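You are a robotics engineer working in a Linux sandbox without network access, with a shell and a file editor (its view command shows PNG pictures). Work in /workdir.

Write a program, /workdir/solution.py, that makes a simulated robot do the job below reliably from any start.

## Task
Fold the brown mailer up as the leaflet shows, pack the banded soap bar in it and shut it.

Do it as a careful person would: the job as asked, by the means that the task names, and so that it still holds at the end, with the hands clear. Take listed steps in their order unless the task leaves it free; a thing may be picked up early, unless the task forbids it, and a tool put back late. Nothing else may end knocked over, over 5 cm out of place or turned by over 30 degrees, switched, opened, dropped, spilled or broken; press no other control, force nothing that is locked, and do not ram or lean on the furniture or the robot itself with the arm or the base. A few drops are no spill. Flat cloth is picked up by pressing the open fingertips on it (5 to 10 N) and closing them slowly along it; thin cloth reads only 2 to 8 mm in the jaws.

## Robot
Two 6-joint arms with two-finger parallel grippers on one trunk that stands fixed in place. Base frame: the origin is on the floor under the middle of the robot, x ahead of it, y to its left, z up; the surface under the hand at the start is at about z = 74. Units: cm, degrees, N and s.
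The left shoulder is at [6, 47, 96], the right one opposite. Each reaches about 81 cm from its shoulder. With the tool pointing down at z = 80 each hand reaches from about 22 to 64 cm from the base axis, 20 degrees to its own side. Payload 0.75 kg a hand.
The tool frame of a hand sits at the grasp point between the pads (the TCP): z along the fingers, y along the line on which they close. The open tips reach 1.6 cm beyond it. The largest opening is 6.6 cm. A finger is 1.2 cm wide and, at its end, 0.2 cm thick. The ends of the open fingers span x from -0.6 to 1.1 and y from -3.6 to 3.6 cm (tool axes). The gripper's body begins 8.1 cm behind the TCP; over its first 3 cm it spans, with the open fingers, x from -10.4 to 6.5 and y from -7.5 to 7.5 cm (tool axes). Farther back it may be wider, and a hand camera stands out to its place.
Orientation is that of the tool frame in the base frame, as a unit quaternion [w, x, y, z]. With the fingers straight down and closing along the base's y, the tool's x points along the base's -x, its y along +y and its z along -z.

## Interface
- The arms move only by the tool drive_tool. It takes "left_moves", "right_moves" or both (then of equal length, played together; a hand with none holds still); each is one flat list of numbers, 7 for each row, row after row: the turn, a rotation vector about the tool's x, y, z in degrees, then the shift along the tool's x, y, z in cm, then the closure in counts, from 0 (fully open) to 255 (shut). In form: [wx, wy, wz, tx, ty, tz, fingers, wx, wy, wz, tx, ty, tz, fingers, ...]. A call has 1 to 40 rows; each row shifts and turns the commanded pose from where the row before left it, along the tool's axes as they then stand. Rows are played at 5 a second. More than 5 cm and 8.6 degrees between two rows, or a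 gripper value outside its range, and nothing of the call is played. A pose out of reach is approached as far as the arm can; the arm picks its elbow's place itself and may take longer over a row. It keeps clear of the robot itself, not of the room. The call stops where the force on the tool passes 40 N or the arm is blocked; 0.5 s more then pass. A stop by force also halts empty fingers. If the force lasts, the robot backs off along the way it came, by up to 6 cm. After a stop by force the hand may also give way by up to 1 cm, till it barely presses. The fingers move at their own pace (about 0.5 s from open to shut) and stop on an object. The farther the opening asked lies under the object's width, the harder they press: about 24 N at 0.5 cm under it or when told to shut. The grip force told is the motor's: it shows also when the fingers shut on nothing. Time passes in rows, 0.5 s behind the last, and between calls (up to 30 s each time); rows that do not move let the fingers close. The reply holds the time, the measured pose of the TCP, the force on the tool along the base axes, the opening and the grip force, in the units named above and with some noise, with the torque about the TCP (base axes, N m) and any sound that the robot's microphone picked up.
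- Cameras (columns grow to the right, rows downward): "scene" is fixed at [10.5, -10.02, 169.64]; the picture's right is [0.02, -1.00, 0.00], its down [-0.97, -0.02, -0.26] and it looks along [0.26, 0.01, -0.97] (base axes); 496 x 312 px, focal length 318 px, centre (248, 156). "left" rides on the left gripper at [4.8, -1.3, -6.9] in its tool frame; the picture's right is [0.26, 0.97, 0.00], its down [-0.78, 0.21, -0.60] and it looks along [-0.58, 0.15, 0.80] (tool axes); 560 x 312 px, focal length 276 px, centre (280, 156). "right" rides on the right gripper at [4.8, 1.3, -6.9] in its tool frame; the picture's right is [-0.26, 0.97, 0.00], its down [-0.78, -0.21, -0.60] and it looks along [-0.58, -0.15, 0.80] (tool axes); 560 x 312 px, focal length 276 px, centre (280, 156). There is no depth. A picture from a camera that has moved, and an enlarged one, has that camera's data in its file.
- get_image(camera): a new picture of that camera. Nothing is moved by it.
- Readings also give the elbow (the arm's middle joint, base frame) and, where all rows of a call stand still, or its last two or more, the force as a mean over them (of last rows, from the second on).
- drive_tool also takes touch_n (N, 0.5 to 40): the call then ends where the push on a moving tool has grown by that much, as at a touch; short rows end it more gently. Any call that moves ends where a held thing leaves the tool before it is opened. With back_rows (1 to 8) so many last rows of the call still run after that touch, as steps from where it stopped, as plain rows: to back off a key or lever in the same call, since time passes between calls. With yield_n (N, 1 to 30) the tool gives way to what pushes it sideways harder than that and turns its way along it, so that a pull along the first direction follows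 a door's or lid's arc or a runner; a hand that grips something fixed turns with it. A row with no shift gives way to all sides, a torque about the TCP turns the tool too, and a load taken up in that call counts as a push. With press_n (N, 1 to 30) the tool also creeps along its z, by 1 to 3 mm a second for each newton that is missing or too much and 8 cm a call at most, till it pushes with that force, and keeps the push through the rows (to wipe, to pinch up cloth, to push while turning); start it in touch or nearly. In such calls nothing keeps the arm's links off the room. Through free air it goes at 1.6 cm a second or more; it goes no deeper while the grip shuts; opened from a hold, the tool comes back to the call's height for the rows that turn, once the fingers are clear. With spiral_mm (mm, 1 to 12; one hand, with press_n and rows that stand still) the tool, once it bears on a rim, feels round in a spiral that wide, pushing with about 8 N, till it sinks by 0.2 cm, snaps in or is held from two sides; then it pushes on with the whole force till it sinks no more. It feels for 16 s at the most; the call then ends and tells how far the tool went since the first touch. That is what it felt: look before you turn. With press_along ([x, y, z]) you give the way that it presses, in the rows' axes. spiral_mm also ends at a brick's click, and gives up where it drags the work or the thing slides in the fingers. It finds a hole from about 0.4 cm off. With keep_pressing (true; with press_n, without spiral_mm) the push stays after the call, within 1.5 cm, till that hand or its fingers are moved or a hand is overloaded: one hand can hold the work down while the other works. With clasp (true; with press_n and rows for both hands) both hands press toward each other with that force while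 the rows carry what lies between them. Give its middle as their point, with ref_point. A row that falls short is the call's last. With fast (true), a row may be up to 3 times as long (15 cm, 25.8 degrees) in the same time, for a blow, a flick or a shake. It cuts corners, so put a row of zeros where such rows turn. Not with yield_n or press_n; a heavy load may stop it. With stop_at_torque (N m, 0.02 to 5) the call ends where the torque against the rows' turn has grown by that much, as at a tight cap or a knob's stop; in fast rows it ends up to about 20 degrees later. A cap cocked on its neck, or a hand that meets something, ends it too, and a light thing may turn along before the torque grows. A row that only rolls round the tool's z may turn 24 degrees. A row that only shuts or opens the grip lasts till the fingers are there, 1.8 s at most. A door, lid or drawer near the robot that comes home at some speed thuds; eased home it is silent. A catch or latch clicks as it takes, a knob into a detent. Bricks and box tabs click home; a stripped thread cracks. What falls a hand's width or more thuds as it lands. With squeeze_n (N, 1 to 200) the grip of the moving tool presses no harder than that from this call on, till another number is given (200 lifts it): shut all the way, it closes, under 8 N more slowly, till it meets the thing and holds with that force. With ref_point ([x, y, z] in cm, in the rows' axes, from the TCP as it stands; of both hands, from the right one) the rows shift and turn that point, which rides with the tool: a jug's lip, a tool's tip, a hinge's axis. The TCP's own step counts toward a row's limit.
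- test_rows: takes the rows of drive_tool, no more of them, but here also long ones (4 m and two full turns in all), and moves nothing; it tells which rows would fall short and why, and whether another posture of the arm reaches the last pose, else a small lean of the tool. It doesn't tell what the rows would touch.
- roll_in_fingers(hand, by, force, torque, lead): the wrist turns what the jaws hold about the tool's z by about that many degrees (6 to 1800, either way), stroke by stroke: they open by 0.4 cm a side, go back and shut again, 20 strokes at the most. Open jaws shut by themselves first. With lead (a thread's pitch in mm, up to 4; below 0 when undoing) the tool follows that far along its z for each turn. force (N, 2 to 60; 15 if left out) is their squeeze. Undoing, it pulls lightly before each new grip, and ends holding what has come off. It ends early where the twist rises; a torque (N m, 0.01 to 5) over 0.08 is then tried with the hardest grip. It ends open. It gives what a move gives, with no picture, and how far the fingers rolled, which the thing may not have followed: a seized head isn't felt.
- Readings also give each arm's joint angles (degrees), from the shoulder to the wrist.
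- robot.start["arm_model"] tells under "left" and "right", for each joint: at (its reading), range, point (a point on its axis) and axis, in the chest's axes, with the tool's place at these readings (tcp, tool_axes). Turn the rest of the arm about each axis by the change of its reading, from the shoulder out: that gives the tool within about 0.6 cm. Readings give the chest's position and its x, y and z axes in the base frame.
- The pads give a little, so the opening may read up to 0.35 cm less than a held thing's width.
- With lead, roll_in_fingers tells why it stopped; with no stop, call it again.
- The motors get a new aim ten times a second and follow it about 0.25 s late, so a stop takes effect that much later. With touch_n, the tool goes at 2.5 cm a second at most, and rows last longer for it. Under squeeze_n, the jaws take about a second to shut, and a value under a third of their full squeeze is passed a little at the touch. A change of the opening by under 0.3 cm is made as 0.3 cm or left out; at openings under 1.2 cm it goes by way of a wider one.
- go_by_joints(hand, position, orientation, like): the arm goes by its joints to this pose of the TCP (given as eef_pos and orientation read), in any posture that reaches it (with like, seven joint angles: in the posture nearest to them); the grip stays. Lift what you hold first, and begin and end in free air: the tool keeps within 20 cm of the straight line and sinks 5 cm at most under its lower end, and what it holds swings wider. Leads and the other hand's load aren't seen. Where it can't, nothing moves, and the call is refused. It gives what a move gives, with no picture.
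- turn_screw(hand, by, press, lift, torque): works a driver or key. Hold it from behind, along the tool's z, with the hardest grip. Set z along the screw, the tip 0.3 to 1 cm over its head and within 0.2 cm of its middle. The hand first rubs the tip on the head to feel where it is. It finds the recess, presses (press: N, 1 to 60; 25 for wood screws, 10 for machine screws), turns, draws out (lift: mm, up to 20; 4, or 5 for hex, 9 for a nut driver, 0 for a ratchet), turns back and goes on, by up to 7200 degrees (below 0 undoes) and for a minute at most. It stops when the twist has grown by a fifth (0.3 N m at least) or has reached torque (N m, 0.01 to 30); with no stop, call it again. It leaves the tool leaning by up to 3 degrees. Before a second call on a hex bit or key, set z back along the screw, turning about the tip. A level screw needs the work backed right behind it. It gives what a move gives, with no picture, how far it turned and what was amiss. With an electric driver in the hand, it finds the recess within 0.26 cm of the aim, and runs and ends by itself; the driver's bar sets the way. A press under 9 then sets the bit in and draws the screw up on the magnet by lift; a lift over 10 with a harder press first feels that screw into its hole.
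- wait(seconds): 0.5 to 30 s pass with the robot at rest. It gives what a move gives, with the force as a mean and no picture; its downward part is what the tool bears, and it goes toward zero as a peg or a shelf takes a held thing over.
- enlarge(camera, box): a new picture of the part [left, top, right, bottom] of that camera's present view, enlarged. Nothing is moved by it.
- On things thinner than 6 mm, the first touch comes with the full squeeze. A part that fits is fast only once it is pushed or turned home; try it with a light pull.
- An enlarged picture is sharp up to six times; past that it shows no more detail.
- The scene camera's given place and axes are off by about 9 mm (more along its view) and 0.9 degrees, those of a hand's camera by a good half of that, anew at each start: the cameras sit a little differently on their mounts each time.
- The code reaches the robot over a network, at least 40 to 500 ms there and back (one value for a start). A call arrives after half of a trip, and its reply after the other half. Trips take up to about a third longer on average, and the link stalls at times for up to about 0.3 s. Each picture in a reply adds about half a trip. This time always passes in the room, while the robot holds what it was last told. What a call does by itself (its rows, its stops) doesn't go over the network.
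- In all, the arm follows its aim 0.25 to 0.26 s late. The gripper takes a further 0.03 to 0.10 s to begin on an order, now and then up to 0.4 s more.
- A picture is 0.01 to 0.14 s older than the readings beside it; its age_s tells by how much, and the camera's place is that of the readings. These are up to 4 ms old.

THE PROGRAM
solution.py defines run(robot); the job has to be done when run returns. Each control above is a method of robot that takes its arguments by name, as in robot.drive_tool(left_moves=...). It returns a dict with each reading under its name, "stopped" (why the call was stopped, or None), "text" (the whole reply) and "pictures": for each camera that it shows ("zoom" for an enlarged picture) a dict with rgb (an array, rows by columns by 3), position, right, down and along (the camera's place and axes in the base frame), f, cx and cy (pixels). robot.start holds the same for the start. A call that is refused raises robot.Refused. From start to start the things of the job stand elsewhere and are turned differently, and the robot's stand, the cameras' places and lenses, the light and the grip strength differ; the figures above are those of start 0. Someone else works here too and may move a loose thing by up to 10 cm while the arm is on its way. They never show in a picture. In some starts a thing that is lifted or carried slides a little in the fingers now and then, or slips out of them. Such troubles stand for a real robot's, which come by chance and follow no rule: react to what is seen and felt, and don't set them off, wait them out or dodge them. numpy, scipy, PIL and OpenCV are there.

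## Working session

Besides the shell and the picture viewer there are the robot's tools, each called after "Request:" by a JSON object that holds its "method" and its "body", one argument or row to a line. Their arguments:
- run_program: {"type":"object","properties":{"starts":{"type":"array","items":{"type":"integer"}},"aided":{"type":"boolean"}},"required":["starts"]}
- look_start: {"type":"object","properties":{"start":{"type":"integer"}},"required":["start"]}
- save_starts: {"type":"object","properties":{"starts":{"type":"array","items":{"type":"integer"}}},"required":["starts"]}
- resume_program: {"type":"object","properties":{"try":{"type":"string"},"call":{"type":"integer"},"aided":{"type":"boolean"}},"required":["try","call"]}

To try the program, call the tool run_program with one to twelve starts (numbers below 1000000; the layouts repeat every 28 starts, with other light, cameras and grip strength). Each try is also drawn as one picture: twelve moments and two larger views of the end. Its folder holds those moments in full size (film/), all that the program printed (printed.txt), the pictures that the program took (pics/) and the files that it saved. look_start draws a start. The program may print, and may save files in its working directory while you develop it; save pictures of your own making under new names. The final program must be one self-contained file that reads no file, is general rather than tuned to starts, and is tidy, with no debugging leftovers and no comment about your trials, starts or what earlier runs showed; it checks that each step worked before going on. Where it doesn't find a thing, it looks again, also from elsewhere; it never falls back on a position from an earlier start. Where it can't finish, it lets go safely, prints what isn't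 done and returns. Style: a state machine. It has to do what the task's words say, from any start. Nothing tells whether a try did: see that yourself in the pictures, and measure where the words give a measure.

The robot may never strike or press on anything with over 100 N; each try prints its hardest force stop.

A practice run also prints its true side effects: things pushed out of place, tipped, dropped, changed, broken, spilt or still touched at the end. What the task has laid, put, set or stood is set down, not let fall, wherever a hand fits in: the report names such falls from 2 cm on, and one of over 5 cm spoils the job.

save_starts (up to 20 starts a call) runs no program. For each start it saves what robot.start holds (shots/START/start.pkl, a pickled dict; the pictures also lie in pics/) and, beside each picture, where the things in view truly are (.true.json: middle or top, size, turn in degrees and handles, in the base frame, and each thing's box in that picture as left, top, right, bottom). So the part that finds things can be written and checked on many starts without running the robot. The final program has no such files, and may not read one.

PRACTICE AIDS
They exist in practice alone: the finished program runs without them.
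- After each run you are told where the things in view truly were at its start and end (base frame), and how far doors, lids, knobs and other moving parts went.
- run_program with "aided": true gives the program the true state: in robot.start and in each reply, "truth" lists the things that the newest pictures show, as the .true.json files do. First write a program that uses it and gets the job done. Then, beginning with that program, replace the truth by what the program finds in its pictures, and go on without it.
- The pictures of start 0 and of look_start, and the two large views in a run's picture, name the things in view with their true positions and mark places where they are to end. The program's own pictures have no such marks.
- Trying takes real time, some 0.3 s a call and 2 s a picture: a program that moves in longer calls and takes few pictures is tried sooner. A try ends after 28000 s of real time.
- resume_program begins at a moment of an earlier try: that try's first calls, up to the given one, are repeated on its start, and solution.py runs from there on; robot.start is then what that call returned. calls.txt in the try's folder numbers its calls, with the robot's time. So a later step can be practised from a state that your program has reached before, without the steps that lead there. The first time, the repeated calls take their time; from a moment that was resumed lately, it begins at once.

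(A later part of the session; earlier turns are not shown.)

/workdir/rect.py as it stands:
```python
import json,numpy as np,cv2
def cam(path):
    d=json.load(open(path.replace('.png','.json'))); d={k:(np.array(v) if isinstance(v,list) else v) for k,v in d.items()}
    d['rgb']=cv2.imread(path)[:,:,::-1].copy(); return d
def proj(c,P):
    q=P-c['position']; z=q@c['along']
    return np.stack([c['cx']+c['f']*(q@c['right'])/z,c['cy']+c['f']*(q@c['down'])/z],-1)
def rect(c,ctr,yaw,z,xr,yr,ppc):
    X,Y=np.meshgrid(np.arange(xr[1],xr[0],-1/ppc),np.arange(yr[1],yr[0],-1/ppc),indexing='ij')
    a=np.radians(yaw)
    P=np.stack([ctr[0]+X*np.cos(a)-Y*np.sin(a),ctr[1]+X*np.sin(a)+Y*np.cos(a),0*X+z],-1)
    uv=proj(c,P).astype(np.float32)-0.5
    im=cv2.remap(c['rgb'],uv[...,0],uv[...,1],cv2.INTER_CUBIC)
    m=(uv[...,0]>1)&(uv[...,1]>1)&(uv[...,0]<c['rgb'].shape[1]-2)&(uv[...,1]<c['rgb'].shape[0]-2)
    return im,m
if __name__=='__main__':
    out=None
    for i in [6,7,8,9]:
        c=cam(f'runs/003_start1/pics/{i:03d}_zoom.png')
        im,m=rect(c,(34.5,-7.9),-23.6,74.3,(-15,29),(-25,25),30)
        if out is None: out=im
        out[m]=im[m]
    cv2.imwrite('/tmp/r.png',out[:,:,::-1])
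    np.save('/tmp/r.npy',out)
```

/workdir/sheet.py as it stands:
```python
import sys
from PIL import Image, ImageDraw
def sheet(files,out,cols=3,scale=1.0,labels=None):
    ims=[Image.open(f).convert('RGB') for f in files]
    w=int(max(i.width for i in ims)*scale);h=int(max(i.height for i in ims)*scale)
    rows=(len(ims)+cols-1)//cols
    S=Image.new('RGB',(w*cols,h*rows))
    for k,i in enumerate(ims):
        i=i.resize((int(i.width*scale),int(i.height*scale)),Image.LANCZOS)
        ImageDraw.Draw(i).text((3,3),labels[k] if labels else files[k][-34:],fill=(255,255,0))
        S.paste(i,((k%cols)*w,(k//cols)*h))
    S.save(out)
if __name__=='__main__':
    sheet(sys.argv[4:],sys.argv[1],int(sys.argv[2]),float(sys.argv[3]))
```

View /tmp/r.png

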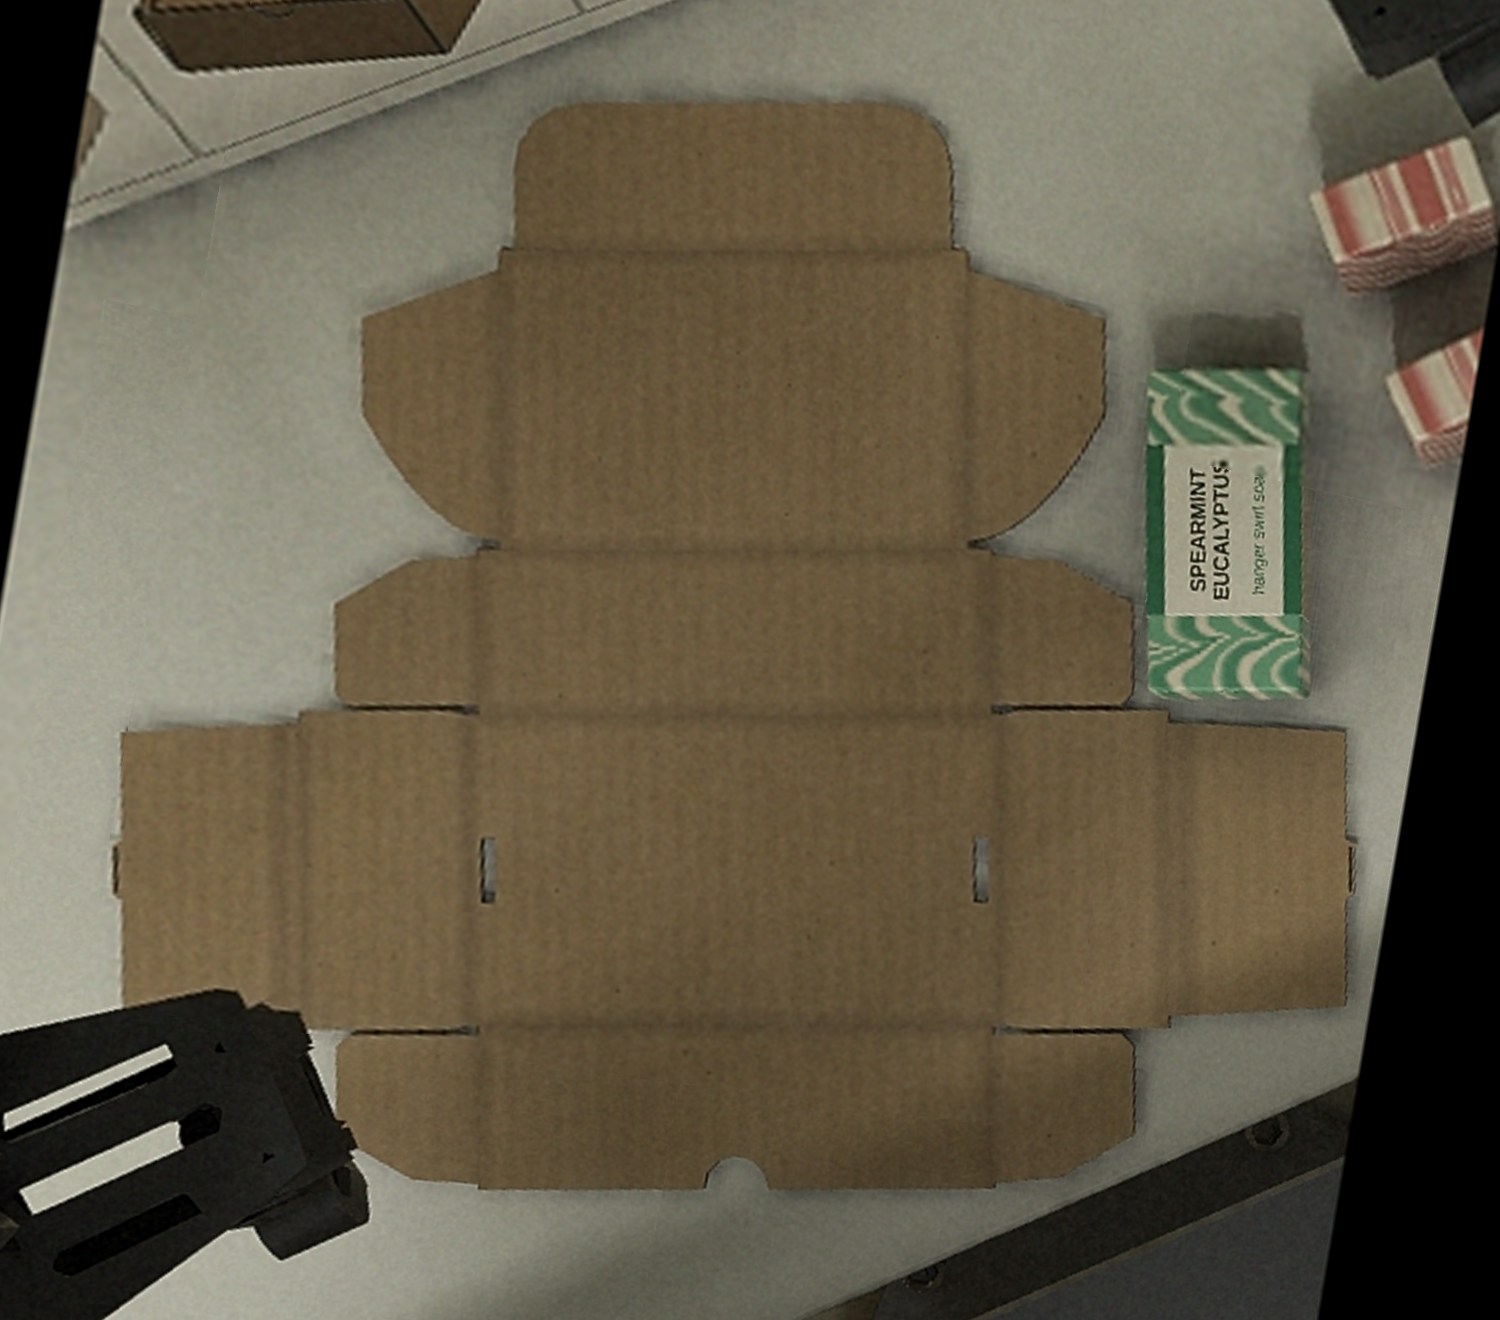

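```bash
mkdir -p /workdir/dev; cd /workdir; cat > dev/lib0.py <<'E'
import numpy as np, time
from scipy.spatial.transform import Rotation as Rot
from PIL import Image
np.set_printoptions(precision=2,suppress=True,linewidth=200)
def quatR(q): return Rot.from_quat([q[1],q[2],q[3],q[0]]).as_matrix()
def rotv(v): return Rot.from_rotvec(np.radians(v)).as_matrix()
def Rz(a): return rotv([0,0,a])
def Ry(a): return rotv([0,a,0])
def Rx(a): return rotv([a,0,0])
def unit(v): v=np.array(v,float); return v/np.linalg.norm(v)
def frame(z,x):
    z=unit(z); x=np.array(x,float); x=unit(x-z*(x@z)); return np.column_stack([x,np.cross(z,x),z])
DOWN=np.diag([-1.,1,-1])
class Rig:
    def __init__(s,robot):
        s.robot=robot; s.last=robot.start
        s.cmd={h:[np.array(s.last[h+'_eef_pos']),quatR(s.last[h+'_orientation']),0.] for h in('left','right')}
    def pos(s,h): return np.array(s.last[h+'_eef_pos'])
    def R(s,h): return quatR(s.last[h+'_orientation'])
    def F(s,h): return np.array(s.last[h+'_ft_force'])
    def go(s,left=None,right=None,step=3.0,turn=7.0,hold=0,**kw):
        """left/right: lists of (p,R,grip)"""
        ways={h:w for h,w in(('left',left),('right',right)) if w}
        n=max(len(w) for w in ways.values())
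        rows={h:[] for h in ways}; cur={h:list(s.cmd[h]) for h in ways}; tr={h:[] for h in ways}
        for i in range(n):
            tg={}
            for h,w in ways.items():
                t=list(w[min(i,len(w)-1)]); tg[h]=[cur[h][k] if t[k] is None else t[k] for k in range(3)]; tg[h][0]=np.array(tg[h][0],float)
            m=1
            for h in ways:
                w=Rot.from_matrix(cur[h][1].T@tg[h][1]).as_rotvec()
                m=max(m,int(np.ceil(np.linalg.norm(tg[h][0]-cur[h][0])/step-1e-6)),int(np.ceil(np.degrees(np.linalg.norm(w))/turn-1e-6)))
            for h in ways:
                p0,R0,g0=cur[h]; w=Rot.from_matrix(R0.T@tg[h][1]).as_rotvec()/m; R=R0
                for k in range(m):
                    g=g0+(tg[h][2]-g0)*(k+1)/m
                    rows[h].append([*np.degrees(w),*(R.T@(tg[h][0]-p0)/m),g]); R=R@Rot.from_rotvec(w).as_matrix()
                    tr[h].append([p0+(tg[h][0]-p0)*(k+1)/m,R,g])
                cur[h]=tg[h]
        for h in ways:
            for k in range(hold): rows[h].append([0]*6+[cur[h][2]]); tr[h].append(cur[h])
        N=len(next(iter(rows.values())))
        for a in range(0,N,40):
            r=s.robot.drive_tool(**{h+'_moves':[float(x) for row in rows[h][a:a+40] for x in row] for h in ways},**kw)
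            s.last=r
            if r['stopped']:
                print('STOP',r['stopped'])
                for h in ways: s.cmd[h]=[s.pos(h),s.R(h),tr[h][min(a+39,N-1)][2]]
                return r
            for h in ways: s.cmd[h]=list(tr[h][min(a+39,N-1)])
        return r
    def show(s,tag='',hs=('left','right')):
        for h in hs:
            e=np.degrees(Rot.from_matrix(s.R(h)@s.cmd[h][1].T).as_rotvec())
            print(tag,h[0],'pos',s.pos(h),'err',s.pos(h)-s.cmd[h][0],'rot',e,'F',s.F(h),'gap',s.last[h+'_finger_gap'],'q',s.last[h+'_joint angles'])
    def pic(s,cam,name=None):
        p=s.robot.get_image(camera=cam)['pictures'][cam]
        if name: Image.fromarray(p['rgb']).save(name+'.png')
        return p
def proj(c,P):
    q=np.asarray(P,float)-c['position']; z=q@c['along']
    return np.stack([c['cx']+c['f']*(q@c['right'])/z,c['cy']+c['f']*(q@c['down'])/z],-1)
def zoom_at(rig,P,half,name=None):
    c=rig.robot.start['pictures']['scene'] if 'scene' in rig.robot.start.get('pictures',{}) else None
    if c is None:
        if not hasattr(rig,'sc'): rig.sc=rig.pic('scene')
        c=rig.sc
    u,v=proj(c,P); d=(np.array(P)-c['position'])@c['along']; h=half*c['f']/d
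    box=[max(0,u-h*1.59),max(0,v-h),min(496,u+h*1.59),min(312,v+h)]
    r=rig.robot.enlarge(camera='scene',box=[int(round(b)) for b in box]); p=r['pictures']['zoom']; rig.lastpic=r
    if name: Image.fromarray(p['rgb']).save(name+'.png')
    return p
E
cat > dev/e1.py <<'E'
def run(robot):
    g=Rig(robot)
    # show the left gripper to the scene camera from several sides
    g.go(right=[([35,-45,101],DOWN,0)],left=[([35,5,110],DOWN,0)])
    for i,(R,gr) in enumerate([(frame([0,-1,0],[-1,0,0]),0),(frame([0,-1,0],[-1,0,0]),255),(frame([0,-1,0],[0,0,1]),255),(frame([0,-1,0],[0,0,1]),0),(frame([0,-1,0],[0,0,1]),128)]):
        g.go(left=[([28,-12,110],R,gr)],hold=4); g.show(i,['left'])
        zoom_at(g,[28,-4,110],13,f'a{i}'); zoom_at(g,[28,-9,110],5,f'b{i}'); g.pic('left',f'c{i}')
    g.go(left=[([40,5,100],frame([-1,-1,-1.2],[0,0,1]),0)],hold=4); g.show('x'); g.pic('left','d0')
    g.go(left=[([35,5,88],frame([-0.8,-1,-0.8],[0,0,1]),0)],hold=4); g.show('x'); g.pic('left','d1')
    g.go(left=[([30,10,84],frame([0,-1,-0.6],[0,0,1]),0)],hold=4); g.show('x'); g.pic('left','d2')
E
cat dev/lib0.py dev/e1.py > solution.py
```

```text
(no output)
```

Request:
{"method": "run_program", "body": {
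  "starts": [0]
}}

```text
start 0: the program ran to its end; ended at 28 s after 27 calls; force stops 0; side effects: none; picture: runs/005_start0/film.png
truly, at the start (base frame, cm): brown mailer middle [27.5, -4.1, 74.1], turned -88.0 degrees; banded soap bar middle [35.3, -28.0, 75.5], turned 21.0 degrees; brown mailer inside top [27.9, -4.0, 74.3], turned -88.0 degrees; brown mailer left back ear middle [34.9, 6.9, 74.1], turned to 0.0 degrees (shut 90.0, open 0.0); brown mailer back wall middle [35.4, -3.8, 74.1], turned to -0.0 degrees (shut 90.0, open 0.0); brown mailer left lid wing middle [42.9, 6.1, 74.1], turned to 0.0 degrees (shut 90.0, open 0.0); brown mailer left outer wall middle [27.2, 7.5, 74.1], turned to -0.0 degrees (shut 90.0, open 0.0); brown mailer lid middle [43.1, -3.6, 74.1], turned to -0.0 degrees (shut 90.0, open 0.0); guest soap middle [32.8, -37.0, 76.7], turned -92.0 degrees; brown mailer left wall top middle [27.1, 10.6, 74.1], turned to -0.0 degrees (shut 90.0, open 0.0); guest soap middle [38.8, -37.0, 76.7], turned -88.0 degrees; brown mailer left inner wall middle [27.0, 13.6, 74.1], turned to -0.0 degrees (shut 90.0, open 0.0); guest soap middle [26.8, -37.0, 76.7], turned -87.0 degrees; guest soap middle [44.8, -37.0, 76.7], turned -93.0 degrees; brown mailer left front ear middle [19.4, 6.5, 74.1], turned to -0.0 degrees (shut 90.0, open 0.0); brown mailer tuck flap middle [50.5, -3.4, 74.1], turned to -0.0 degrees (shut 90.0, open 0.0)
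truly, at the end (base frame, cm): brown mailer middle [27.5, -4.1, 74.1], turned -88.0 degrees; banded soap bar middle [35.3, -28.0, 75.5], turned 21.0 degrees; brown mailer inside top [27.9, -4.0, 74.3], turned -88.0 degrees; brown mailer left wall top middle [27.1, 10.6, 74.1], turned to -0.0 degrees (shut 90.0, open 0.0); brown mailer left outer wall middle [27.2, 7.5, 74.1], turned to -0.0 degrees (shut 90.0, open 0.0); brown mailer left inner wall middle [27.0, 13.6, 74.1], turned to -0.0 degrees (shut 90.0, open 0.0); brown mailer left back ear middle [34.9, 6.9, 74.1], turned to 0.0 degrees (shut 90.0, open 0.0); brown mailer left front ear middle [19.4, 6.5, 74.1], turned to -0.0 degrees (shut 90.0, open 0.0); brown mailer left lid wing middle [42.9, 6.1, 74.1], turned to 0.0 degrees (shut 90.0, open 0.0); brown mailer back wall middle [35.4, -3.8, 74.1], turned to -0.0 degrees (shut 90.0, open 0.0); brown mailer front wall middle [19.6, -4.3, 74.1], turned to -0.0 degrees (shut 90.0, open 0.0); brown mailer lid middle [43.1, -3.6, 74.1], turned to -0.0 degrees (shut 90.0, open 0.0); guest soap middle [32.8, -37.0, 76.7], turned -92.0 degrees; guest soap middle [38.8, -37.0, 76.7], turned -88.0 degrees; brown mailer tuck flap middle [50.5, -3.4, 74.1], turned to -0.0 degrees (shut 90.0, open 0.0); brown mailer right back ear middle [35.5, -14.6, 74.1], turned to 0.0 degrees (shut 90.0, open 0.0)
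truly, parts that move: brown mailer left back ear turns from 90 (shut) to 0 (open) degrees: 0 at the start, 0 to 0 on the way, 0 at the end; brown mailer back wall turns from 90 (shut) to 0 (open) degrees: -0 at the start, -0 to -0 on the way, -0 at the end; brown mailer left lid wing turns from 90 (shut) to 0 (open) degrees: 0 at the start, 0 to 0 on the way, 0 at the end; brown mailer left outer wall turns from 90 (shut) to 0 (open) degrees: -0 at the start, -0 to -0 on the way, -0 at the end; brown mailer lid turns from 90 (shut) to 0 (open) degrees: -0 at the start, -0 to -0 on the way, -0 at the end; brown mailer left wall top turns from 90 (shut) to 0 (open) degrees: -0 at the start, -0 to -0 on the way, -0 at the end; brown mailer left inner wall turns from 90 (shut) to 0 (open) degrees: -0 at the start, -0 to -0 on the way, -0 at the end; brown mailer left front ear turns from 90 (shut) to 0 (open) degrees: -0 at the start, -0 to -0 on the way, -0 at the end
0 l pos [ 27.74 -12.07 109.28] err [-0.26 -0.07 -0.72] rot [-0.32 -0.57  0.41] F [ 0.9 -0.5  5.4] gap 6.59 q [61.1, 23.1, 0.0, 90.8, 127.1, 36.9, -43.8]
1 l pos [ 27.7  -12.1  109.02] err [-0.3  -0.1  -0.98] rot [-0.16 -0.32  0.16] F [-0.5  1.4  4.1] gap 0.0 q [61.1, 23.3, 0.0, 90.8, 126.9, 37.0, -43.5]
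2 l pos [ 27.73 -12.1  108.92] err [-0.27 -0.1  -1.08] rot [-0.23 -0.57  0.11] F [-1.6  2.7  2.9] gap 0.0 q [61.0, 23.4, 0.0, 90.8, 127.0, 37.2, 46.2]
3 l pos [ 27.79 -12.09 108.88] err [-0.21 -0.09 -1.12] rot [-0.11 -0.57  0.23] F [ 0.3  0.7 -1.6] gap 6.59 q [61.0, 23.4, 0.0, 90.8, 127.0, 37.0, 46.0]
4 l pos [ 27.8  -12.09 108.9 ] err [-0.2  -0.09 -1.1 ] rot [-0.11 -0.57  0.23] F [ 0.4 -0.3  0.7] gap 3.29 q [61.0, 23.4, 0.0, 90.8, 127.1, 37.0, 46.0]
x l pos [39.79  4.93 98.65] err [-0.21 -0.07 -1.35] rot [-0.25 -0.05  0.37] F [-16.3  11.6  -2.2] gap 6.59 q [35.0, 41.8, 0.0, 53.6, 49.1, 93.6, 79.4]
x r pos [ 34.98 -44.94 100.92] err [-0.02  0.06 -0.08] rot [ 0.11  0.34 -0.  ] F [ 3.9 -0.1  0.1] gap 6.59 q [4.0, -11.8, 0.0, 112.7, 0.1, 79.5, 3.9]
x l pos [35.08  4.87 86.96] err [ 0.08 -0.13 -1.04] rot [-0.21 -0.61 -0.16] F [ 3.6 -1.7  2.3] gap 6.59 q [36.1, 41.4, 0.0, 83.1, 61.6, 74.1, 58.1]
x r pos [ 34.98 -44.94 100.93] err [-0.02  0.06 -0.07] rot [ 0.11  0.34 -0.  ] F [2.5 0.1 0.4] gap 6.59 q [4.0, -11.8, 0.0, 112.7, 0.1, 79.4, 3.9]
x l pos [29.94  9.77 82.45] err [-0.06 -0.23 -1.55] rot [-0.    0.31 -0.27] F [  7.4  -4.8 -10.4] gap 6.59 q [39.8, 27.0, 0.0, 128.5, 113.1, 46.1, 26.7]
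x r pos [ 34.97 -44.94 100.94] err [-0.03  0.06 -0.06] rot [ 0.11  0.34 -0.  ] F [ 4.4  1.2 -0.4] gap 6.59 q [4.0, -11.8, 0.0, 112.7, 0.2, 79.4, 3.9]
```

```bash
cd /workdir/runs/005_start0; python3 ../../sheet.py /tmp/s.png 3 1.1 a0.png b0.png c0.png a1.png b1.png c1.png a2.png b2.png a3.png d0.png d1.png d2.png
```

```text
(no output)
```

View /tmp/s.png

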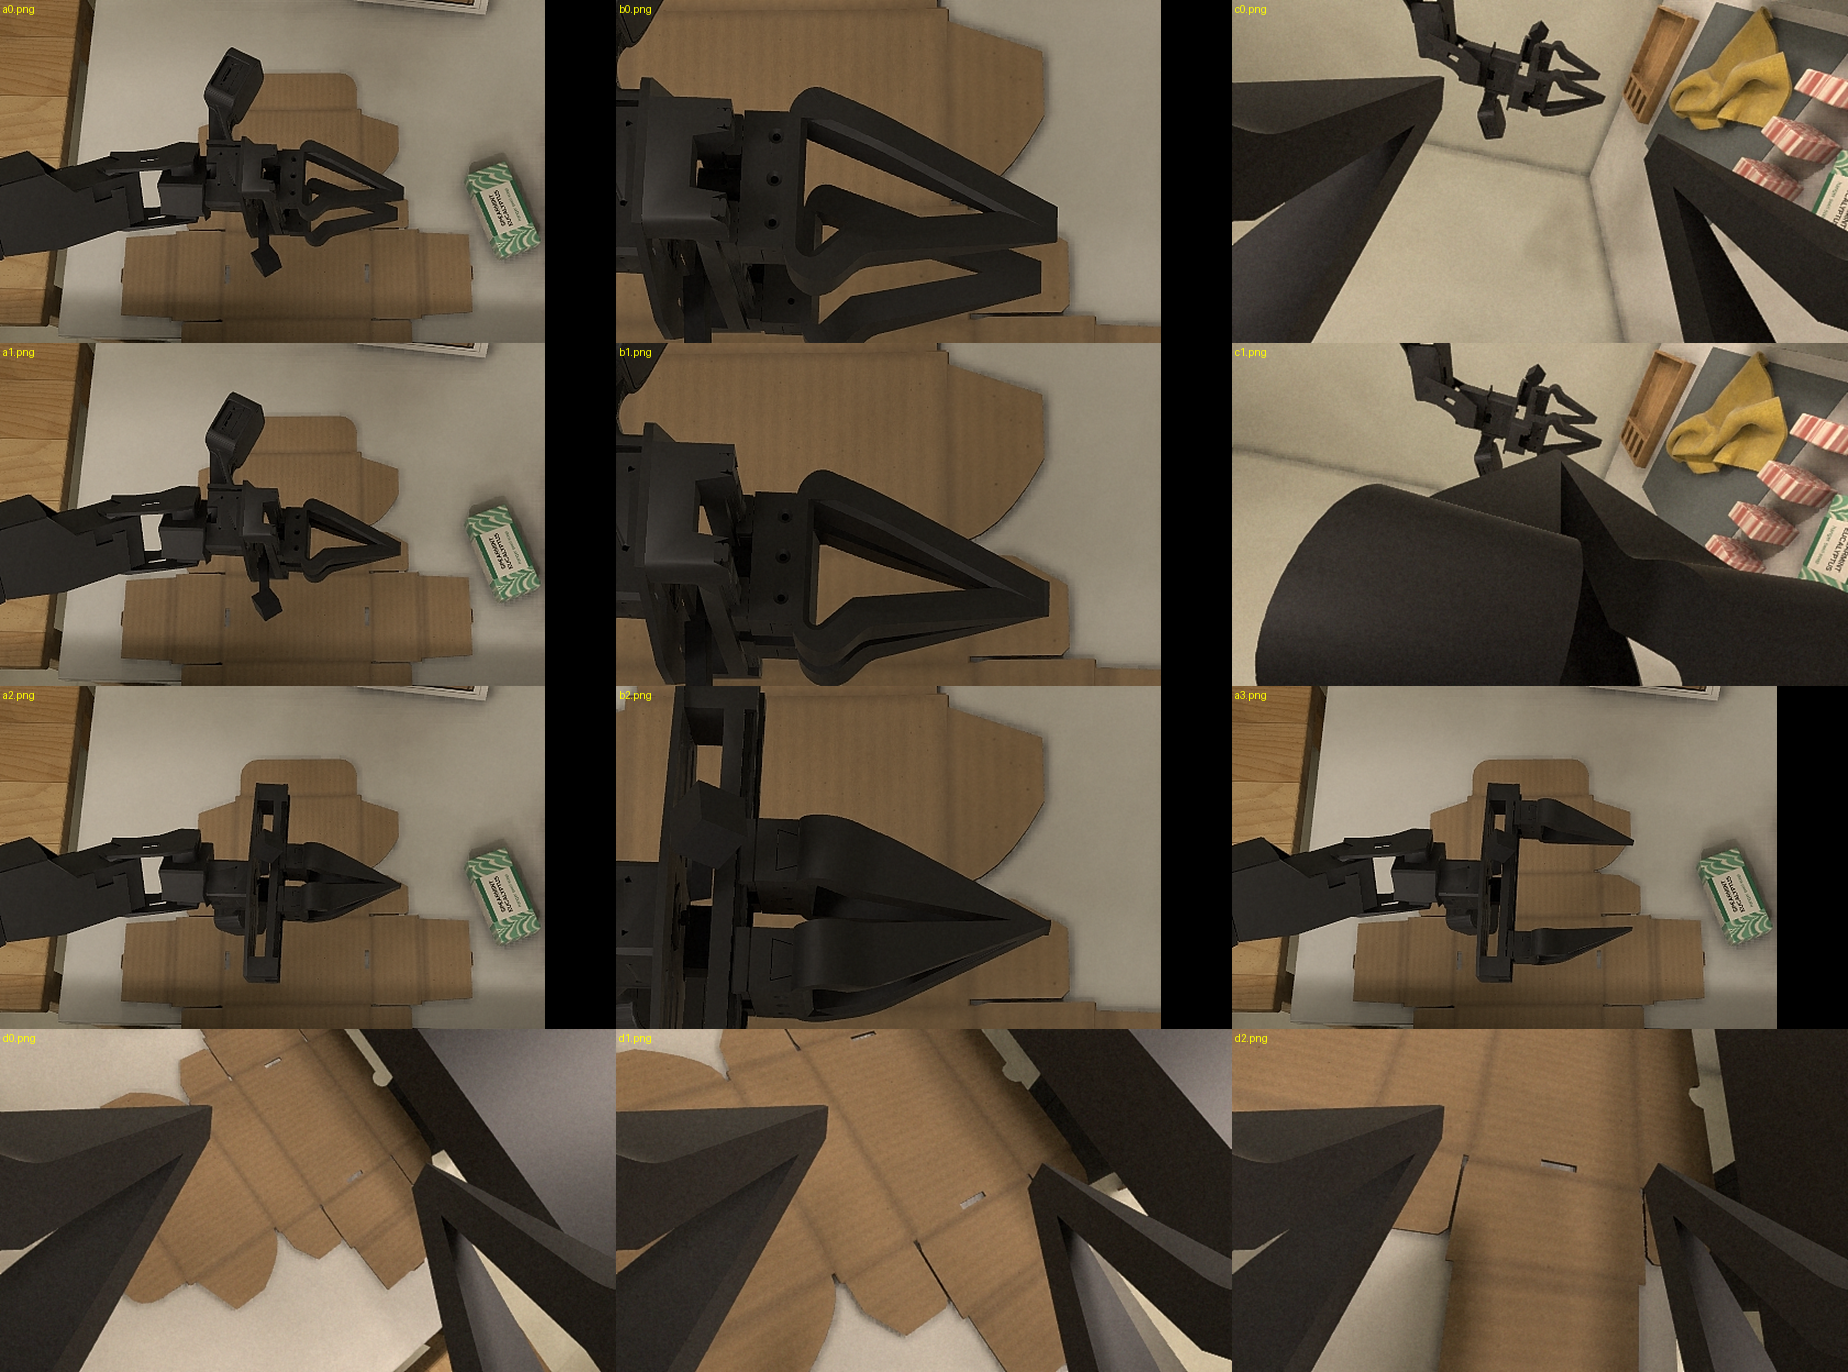

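```bash
cd /workdir; cat > /tmp/t.py <<'E'
import sys; sys.path.insert(0,'/workdir')
from rect import *
ims=[]
for s in [0,1,2,9,11,12,5,3]:
    c=cam(f'shots/{s}/pics/000_scene.png')
    row=[]
    for z in (74,83.3):
        im,m=rect(c,(0,0),0,z,(5,75),(-45,35),5); im[~m]=0
        im=np.clip(im.astype(float)**0.7*6,0,255).astype(np.uint8).copy()
        for x in range(10,75,10): cv2.line(im,(0,int((75-x)*5)),(15,int((75-x)*5)),(255,0,0)); cv2.putText(im,str(x),(16,int((75-x)*5)+4),0,0.35,(255,0,0))
        cv2.putText(im,f'{s} z{z}',(200,12),0,0.45,(255,255,0))
        row.append(im)
    ims.append(np.hstack(row))
cv2.imwrite('/tmp/s.png',np.vstack([np.hstack(ims[i:i+2]) for i in range(0,8,2)])[:,:,::-1])
E
python3 /tmp/t.py
```

```text
(no output)
```

View /tmp/s.png

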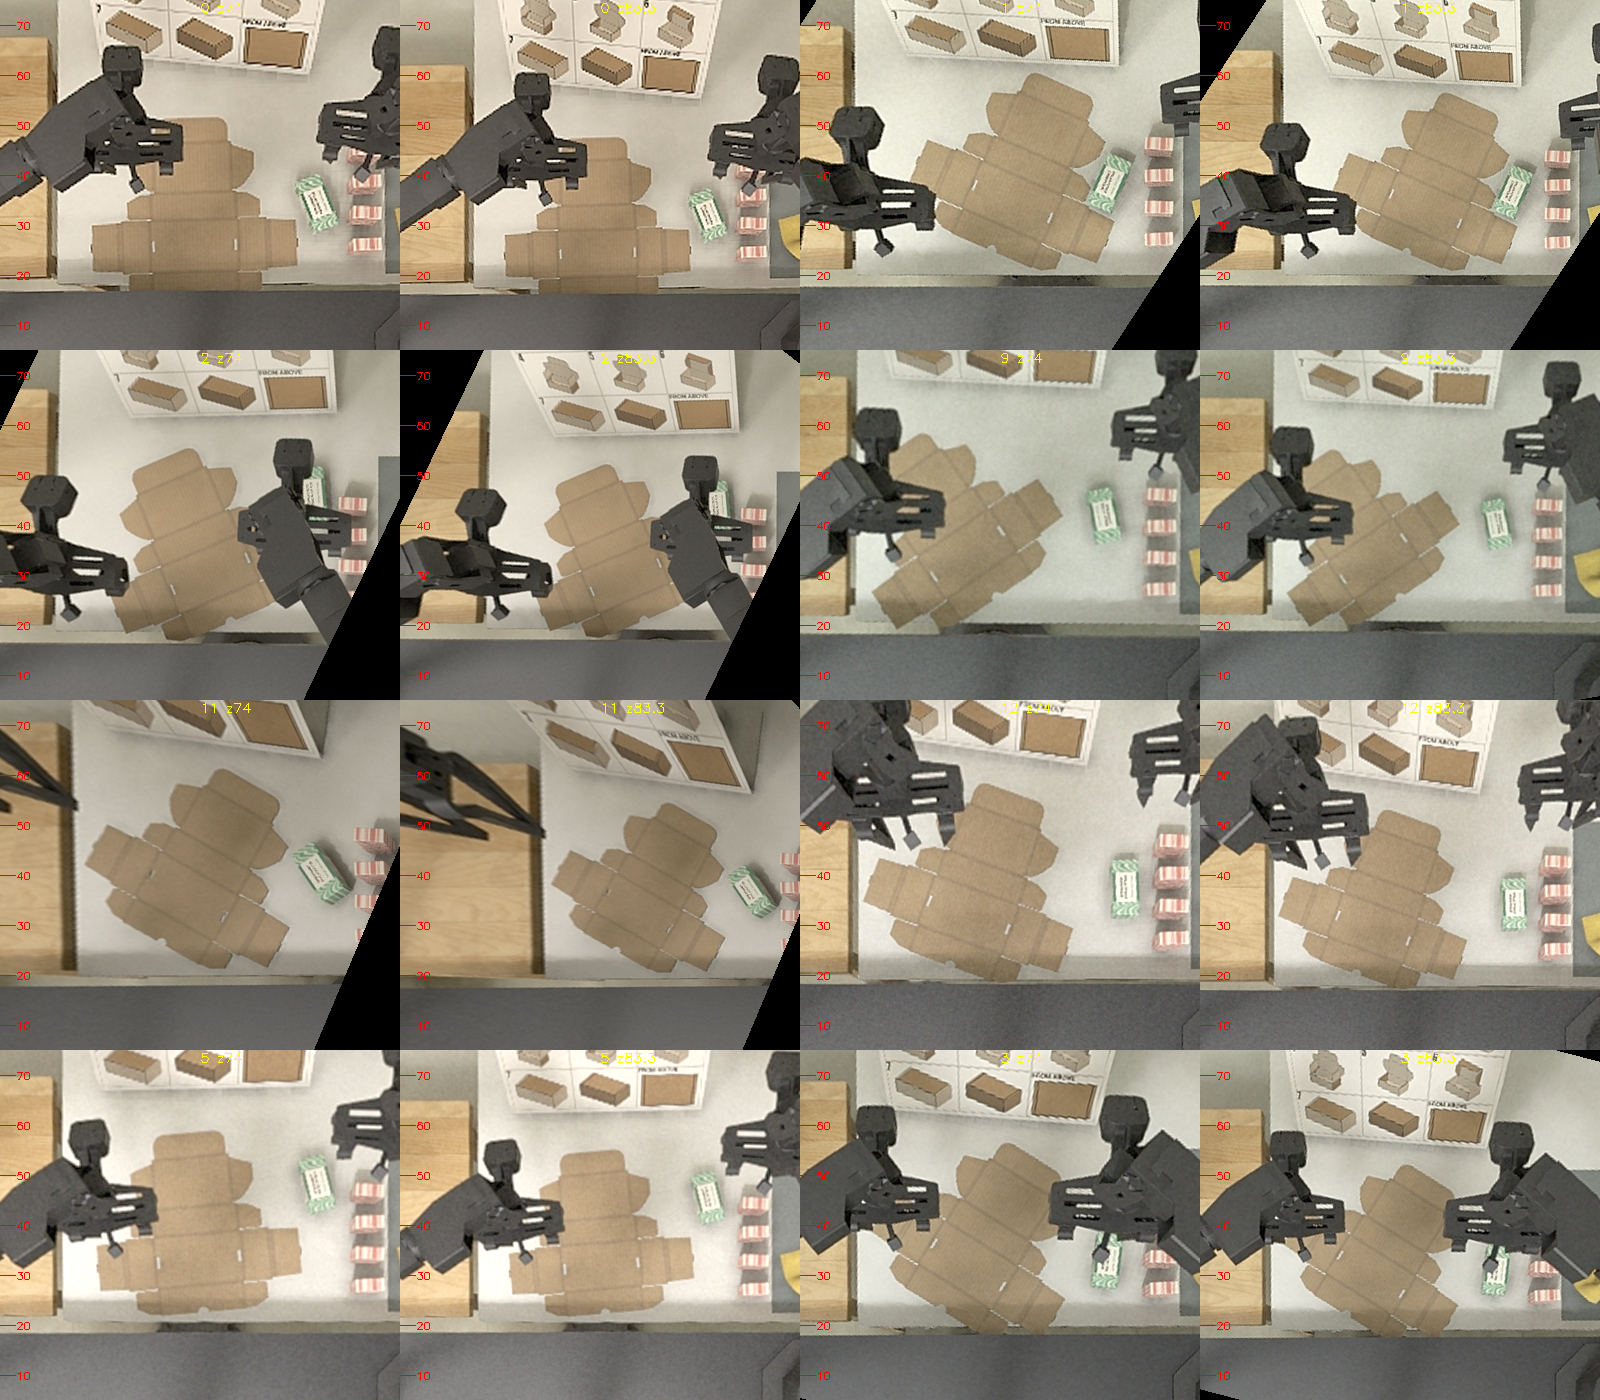

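```bash
cd /workdir; cat >> dev/lib0.py <<'E'
SHORT={'left':'L','right':'R','front':'f','back':'b','wall':'w','ear':'e','outer':'o','inner':'i','top':'t','lid':'lid','wing':'wing','tuck':'tuck','flap':''}
class Truth:
    def __init__(s,rig): s.rig=rig; s.ang={}; s.th={}; s.take(rig.robot.start)
    def take(s,r):
        s.fresh={}
        for t in r.get('truth',[]):
            s.th[t['name']]=t
            if 'now' in t:
                k=''.join(SHORT[w] for w in t['name'].split()[2:]); s.fresh[k]=t['now']
            if t['name']=='brown mailer':
                s.c=np.array(t['centre']); s.yaw=t['yaw']+90; s.tilt=t['tilt']
        s.ang.update(s.fresh)
    def look(s,tag='',P=None,half=10,cam=None):
        if cam:
            r=s.rig.robot.get_image(camera=cam); Image.fromarray(r['pictures'][cam]['rgb']).save(f'{tag}_{cam}.png')
        else:
            zoom_at(s.rig,s.W([0,0,3]) if P is None else P,half,tag); r=s.rig.lastpic
        s.take(r)
        print(tag,'M',s.c,s.yaw,s.tilt,' '.join(f'{k}={v:.0f}' for k,v in sorted(s.fresh.items())))
    def W(s,p): return np.array([s.c[0],s.c[1],74.0])+Rz(s.yaw)@np.array(p,float)
    def D(s,R): return Rz(s.yaw)@R
def tcp(tip,R,off): return np.array(tip)-R@np.array(off,float)
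TIP=[0.4,0,1.6]
E
cat > dev/e2.py <<'E'
def run(robot):
    g=Rig(robot); T=Truth(g)
    Rr=T.D(Rx(30)@DOWN)
    pit=35
    Rl=T.D(Rx(-(90-pit))@DOWN); LO=[0.4,3.45,1.6]
    print(Rr,Rl)
    g.go(right=[(tcp(T.W([0,-4,10]),Rr,TIP),Rr,255),(tcp(T.W([0,-4,3]),Rr,TIP),Rr,255)],left=[(g.cmd['left'][0]+[0,15,0],DOWN,0),(tcp(T.W([0,23.5,6]),Rl,LO),Rl,0)])
    g.show('above')
    for k in range(9):
        g.go(right=[(g.cmd['right'][0]+[0,0,-0.4],None,None)]); g.show('dn',['right']); print('   tip',g.pos('right')+g.R('right')@TIP)
    for k in range(13):
        g.go(left=[(g.cmd['left'][0]+[0,0,-0.5],None,None)]); g.show('dn',['left']); print('   tip',g.pos('left')+g.R('left')@LO)
    T.look('a',T.W([0,14,0]),14); T.look('a',cam='left')
    d=Rz(T.yaw)@[0,-1,0]
    for k in range(10):
        g.go(left=[(g.cmd['left'][0]+d*0.5,None,None)]); g.show('in',['left']); print('   tip',g.pos('left')+g.R('left')@LO)
        T.look(f'b{k}',cam='left')
    T.look('c',T.W([0,14,0]),14)
E
cat dev/lib0.py dev/e2.py > solution.py
```

```text
(no output)
```

Request:
{"method": "run_program", "body": {
  "starts": [5],
  "aided": true
}}

```text
start 5: the program ran to its end; ended at 41 s after 46 calls; force stops 0; side effects: order box is still touched; order box left inner is still touched; picture: runs/006_start5/film.png
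truly, at the start (base frame, cm): brown mailer middle [32.4, -4.2, 74.1], turned -85.0 degrees; banded soap bar middle [46.8, -27.5, 75.5], turned 14.0 degrees; brown mailer inside top [32.8, -4.1, 74.3], turned -85.0 degrees; brown mailer left outer wall middle [31.4, 7.4, 74.1], turned to -0.0 degrees (shut 90.0, open 0.0); brown mailer left wall top middle [31.1, 10.5, 74.1], turned to -0.0 degrees (shut 90.0, open 0.0); brown mailer left back ear middle [39.2, 7.2, 74.1], turned to 0.0 degrees (shut 90.0, open 0.0); brown mailer left inner wall middle [30.8, 13.5, 74.1], turned to -0.0 degrees (shut 90.0, open 0.0); brown mailer left front ear middle [23.7, 5.9, 74.1], turned to -0.0 degrees (shut 90.0, open 0.0); guest soap middle [44.8, -37.0, 76.7], turned -93.0 degrees; brown mailer back wall middle [40.3, -3.5, 74.1], turned to -0.0 degrees (shut 90.0, open 0.0); guest soap middle [38.8, -37.0, 76.7], turned -88.0 degrees; brown mailer left lid wing middle [47.2, 6.8, 74.1], turned to 0.0 degrees (shut 90.0, open 0.0); brown mailer front wall middle [24.5, -4.8, 74.1], turned to 0.0 degrees (shut 90.0, open 0.0); guest soap middle [32.8, -37.0, 76.7], turned -92.0 degrees; brown mailer lid middle [48.0, -2.8, 74.1], turned to -0.0 degrees (shut 90.0, open 0.0); brown mailer right inner wall middle [33.9, -21.8, 74.1], turned to -0.0 degrees (shut 90.0, open 0.0)
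truly, at the end (base frame, cm): brown mailer middle [33.0, -4.5, 74.1], turned -85.0 degrees; banded soap bar middle [46.8, -27.5, 75.5], turned 14.0 degrees; brown mailer inside top [33.4, -4.4, 74.3], turned -85.0 degrees; brown mailer left inner wall middle [31.5, 13.1, 74.2], turned to 0.3 degrees (shut 90.0, open 0.0); brown mailer left wall top middle [31.8, 10.1, 74.2], turned to 0.4 degrees (shut 90.0, open 0.0); brown mailer right outer wall middle [34.0, -16.0, 74.2], turned to 0.0 degrees (shut 90.0, open 0.0); brown mailer back wall middle [40.9, -3.8, 74.2], turned to 0.0 degrees (shut 90.0, open 0.0); brown mailer left outer wall middle [32.0, 7.1, 74.2], turned to 0.4 degrees (shut 90.0, open 0.0); brown mailer right back ear middle [41.7, -14.5, 74.2], turned to 0.0 degrees (shut 90.0, open 0.0); brown mailer front wall middle [25.2, -5.2, 74.2], turned to 0.0 degrees (shut 90.0, open 0.0); brown mailer right front ear middle [26.2, -15.8, 74.2], turned to 0.0 degrees (shut 90.0, open 0.0); brown mailer left back ear middle [39.8, 6.9, 74.2], turned to 0.0 degrees (shut 90.0, open 0.0); brown mailer right inner wall middle [34.6, -22.1, 74.2], turned to -0.0 degrees (shut 90.0, open 0.0); brown mailer left front ear middle [24.4, 5.5, 74.2], turned to 0.0 degrees (shut 90.0, open 0.0); brown mailer lid middle [48.6, -3.1, 74.2], turned to -0.0 degrees (shut 90.0, open 0.0); brown mailer right lid wing middle [49.5, -12.8, 74.2], turned to 0.0 degrees (shut 90.0, open 0.0)
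truly, parts that move: brown mailer left outer wall turns from 90 (shut) to 0 (open) degrees: -0 at the start, -0 to 0.4 on the way, 0.4 at the end; brown mailer left wall top turns from 90 (shut) to 0 (open) degrees: -0 at the start, -0 to 0.4 on the way, 0.4 at the end; brown mailer left back ear turns from 90 (shut) to 0 (open) degrees: 0 at the start, 0 to 0 on the way, 0 at the end; brown mailer left inner wall turns from 90 (shut) to 0 (open) degrees: -0 at the start, -0 to 0.3 on the way, 0.3 at the end; brown mailer left front ear turns from 90 (shut) to 0 (open) degrees: -0 at the start, -0 to -0 on the way, 0 at the end; brown mailer back wall turns from 90 (shut) to 0 (open) degrees: -0 at the start, -0 to -0 on the way, 0 at the end; brown mailer left lid wing turns from 90 (shut) to 0 (open) degrees: 0 at the start, 0 to 0 on the way, 0 at the end; brown mailer front wall turns from 90 (shut) to 0 (open) degrees: 0 at the start, 0 to 0 on the way, 0 at the end
3.8 74.1] 5.0 0 Lbe=0 Lfe=0 Liw=-0 Low=0 Lwt=0 Rbe=0 Rfe=0 Riw=-0 Rlidwing=0 Row=0 Rwt=-0 bw=0 fw=0
in l pos [31.47 17.64 77.91] err [0.53 0.55 0.67] rot [-0.81  0.28  1.56] F [-9.7 15.6 17.2] gap 6.5 q [28.6, 31.5, 0.0, 136.5, 116.9, 49.6, -76.5]
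   tip [30.98 18.2  74.16]
b2 M [32.7 -3.8 74.1] 5.0 0 Lbe=0 Lfe=0 Liw=-0 Low=0 Lwt=0 Rbe=0 Rfe=0 Riw=-0 Rlidwing=0 Row=0 Rwt=-0 bw=0 fw=0
in l pos [31.72 17.28 77.9 ] err [0.74 0.69 0.66] rot [-0.81  0.18  1.87] F [-11.   18.5  18.6] gap 6.47 q [29.2, 31.6, 0.0, 135.9, 117.7, 49.2, -76.3]
   tip [31.23 17.84 74.15]
b3 M [32.7 -3.8 74.1] 5.0 0 Lbe=0 Lfe=0 Liw=-0 Low=0 Lwt=0 Rbe=0 Rfe=0 Riw=-0 Rlidwing=0 Row=0 Rwt=-0 bw=0 fw=0
in l pos [31.87 16.81 77.91] err [0.84 0.72 0.67] rot [-0.64 -0.02  1.97] F [-6.2 14.5 13. ] gap 6.5 q [30.0, 31.7, 0.0, 135.3, 118.4, 48.7, -76.0]
   tip [31.39 17.38 74.16]
b4 M [32.7 -3.8 74.1] 5.0 0 Lbe=0 Lfe=0 Liw=-0 Low=0 Lwt=0 Rbe=0 Rfe=0 Riw=-0 Rlidwing=0 Row=0 Rwt=-0 bw=0 fw=0
in l pos [31.93 16.32 77.89] err [0.86 0.73 0.65] rot [-0.64 -0.17  1.92] F [-6.9 14.  14.8] gap 6.52 q [30.8, 31.9, 0.0, 134.6, 118.9, 48.3, -75.8]
   tip [31.46 16.89 74.14]
b5 M [32.7 -3.8 74.1] 5.0 0 Lbe=0 Lfe=0 Liw=-0 Low=0 Lwt=0 Rbe=0 Rfe=0 Riw=-0 Rlidwing=0 Row=0 Rwt=-0 bw=0 fw=0
in l pos [32.01 15.79 77.89] err [0.9  0.7  0.65] rot [-0.64 -0.07  1.87] F [-5.1 14.9 13.1] gap 6.52 q [31.7, 32.1, 0.0, 133.9, 119.4, 47.9, -75.3]
   tip [31.54 16.36 74.14]
b6 M [32.7 -3.8 74.1] 5.0 0 Lbe=0 Lfe=0 Liw=-0 Low=0 Lwt=0 Rbe=0 Rfe=0 Riw=-0 Rlidwing=0 Row=0 Rwt=-0 bw=0 fw=0
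in l pos [32.07 15.16 77.89] err [0.91 0.56 0.65] rot [-0.61 -0.74  1.58] F [-4.2 13.1 12.2] gap 6.55 q [32.7, 32.3, 0.0, 133.2, 120.2, 47.3, -75.5]
   tip [31.65 15.74 74.13]
b7 M [32.8 -4.  74.1] 5.0 0 Lbe=0 Lfe=0 Liw=0 Low=0 Lwt=0 Rbe=0 Rfe=0 Riw=-0 Rlidwing=0 Row=0 Rwt=-0 bw=0 fw=0
in l pos [32.3  14.84 77.89] err [1.1  0.74 0.65] rot [-0.5  -0.89  1.79] F [-4.3 12.9 12.6] gap 6.55 q [33.1, 32.4, 0.0, 132.5, 120.5, 46.8, -75.3]
   tip [31.88 15.42 74.13]
b8 M [33.  -4.3 74.1] 5.0 0 Lbe=0 Lfe=0 Liw=0 Low=0 Lwt=0 Rbe=0 Rfe=0 Riw=-0 Row=0 Rwt=-0 bw=0 fw=0 lid=-0
in l pos [32.41 14.66 77.88] err [1.17 1.06 0.64] rot [-0.42 -0.57  2.14] F [-6.1 16.3 13.5] gap 6.55 q [33.4, 32.5, 0.0, 132.1, 120.6, 46.5, -74.5]
   tip [31.97 15.25 74.13]
b9 M [33.  -4.5 74.1] 5.0 0 Lbe=0 Lfe=0 Liw=0 Low=0 Lwt=0 Rbe=0 Rfe=0 Riw=-0 Row=0 Rwt=-0 bw=0 fw=0 lid=-0
c M [33.  -4.5 74.1] 5.0 0 Lbe=0 Lfe=0 Liw=0 Low=0 Lwt=0 Rbe=0 Rfe=0 Riw=-0 Row=0 Rwt=-0 bw=0 fw=0 lid=-0
```

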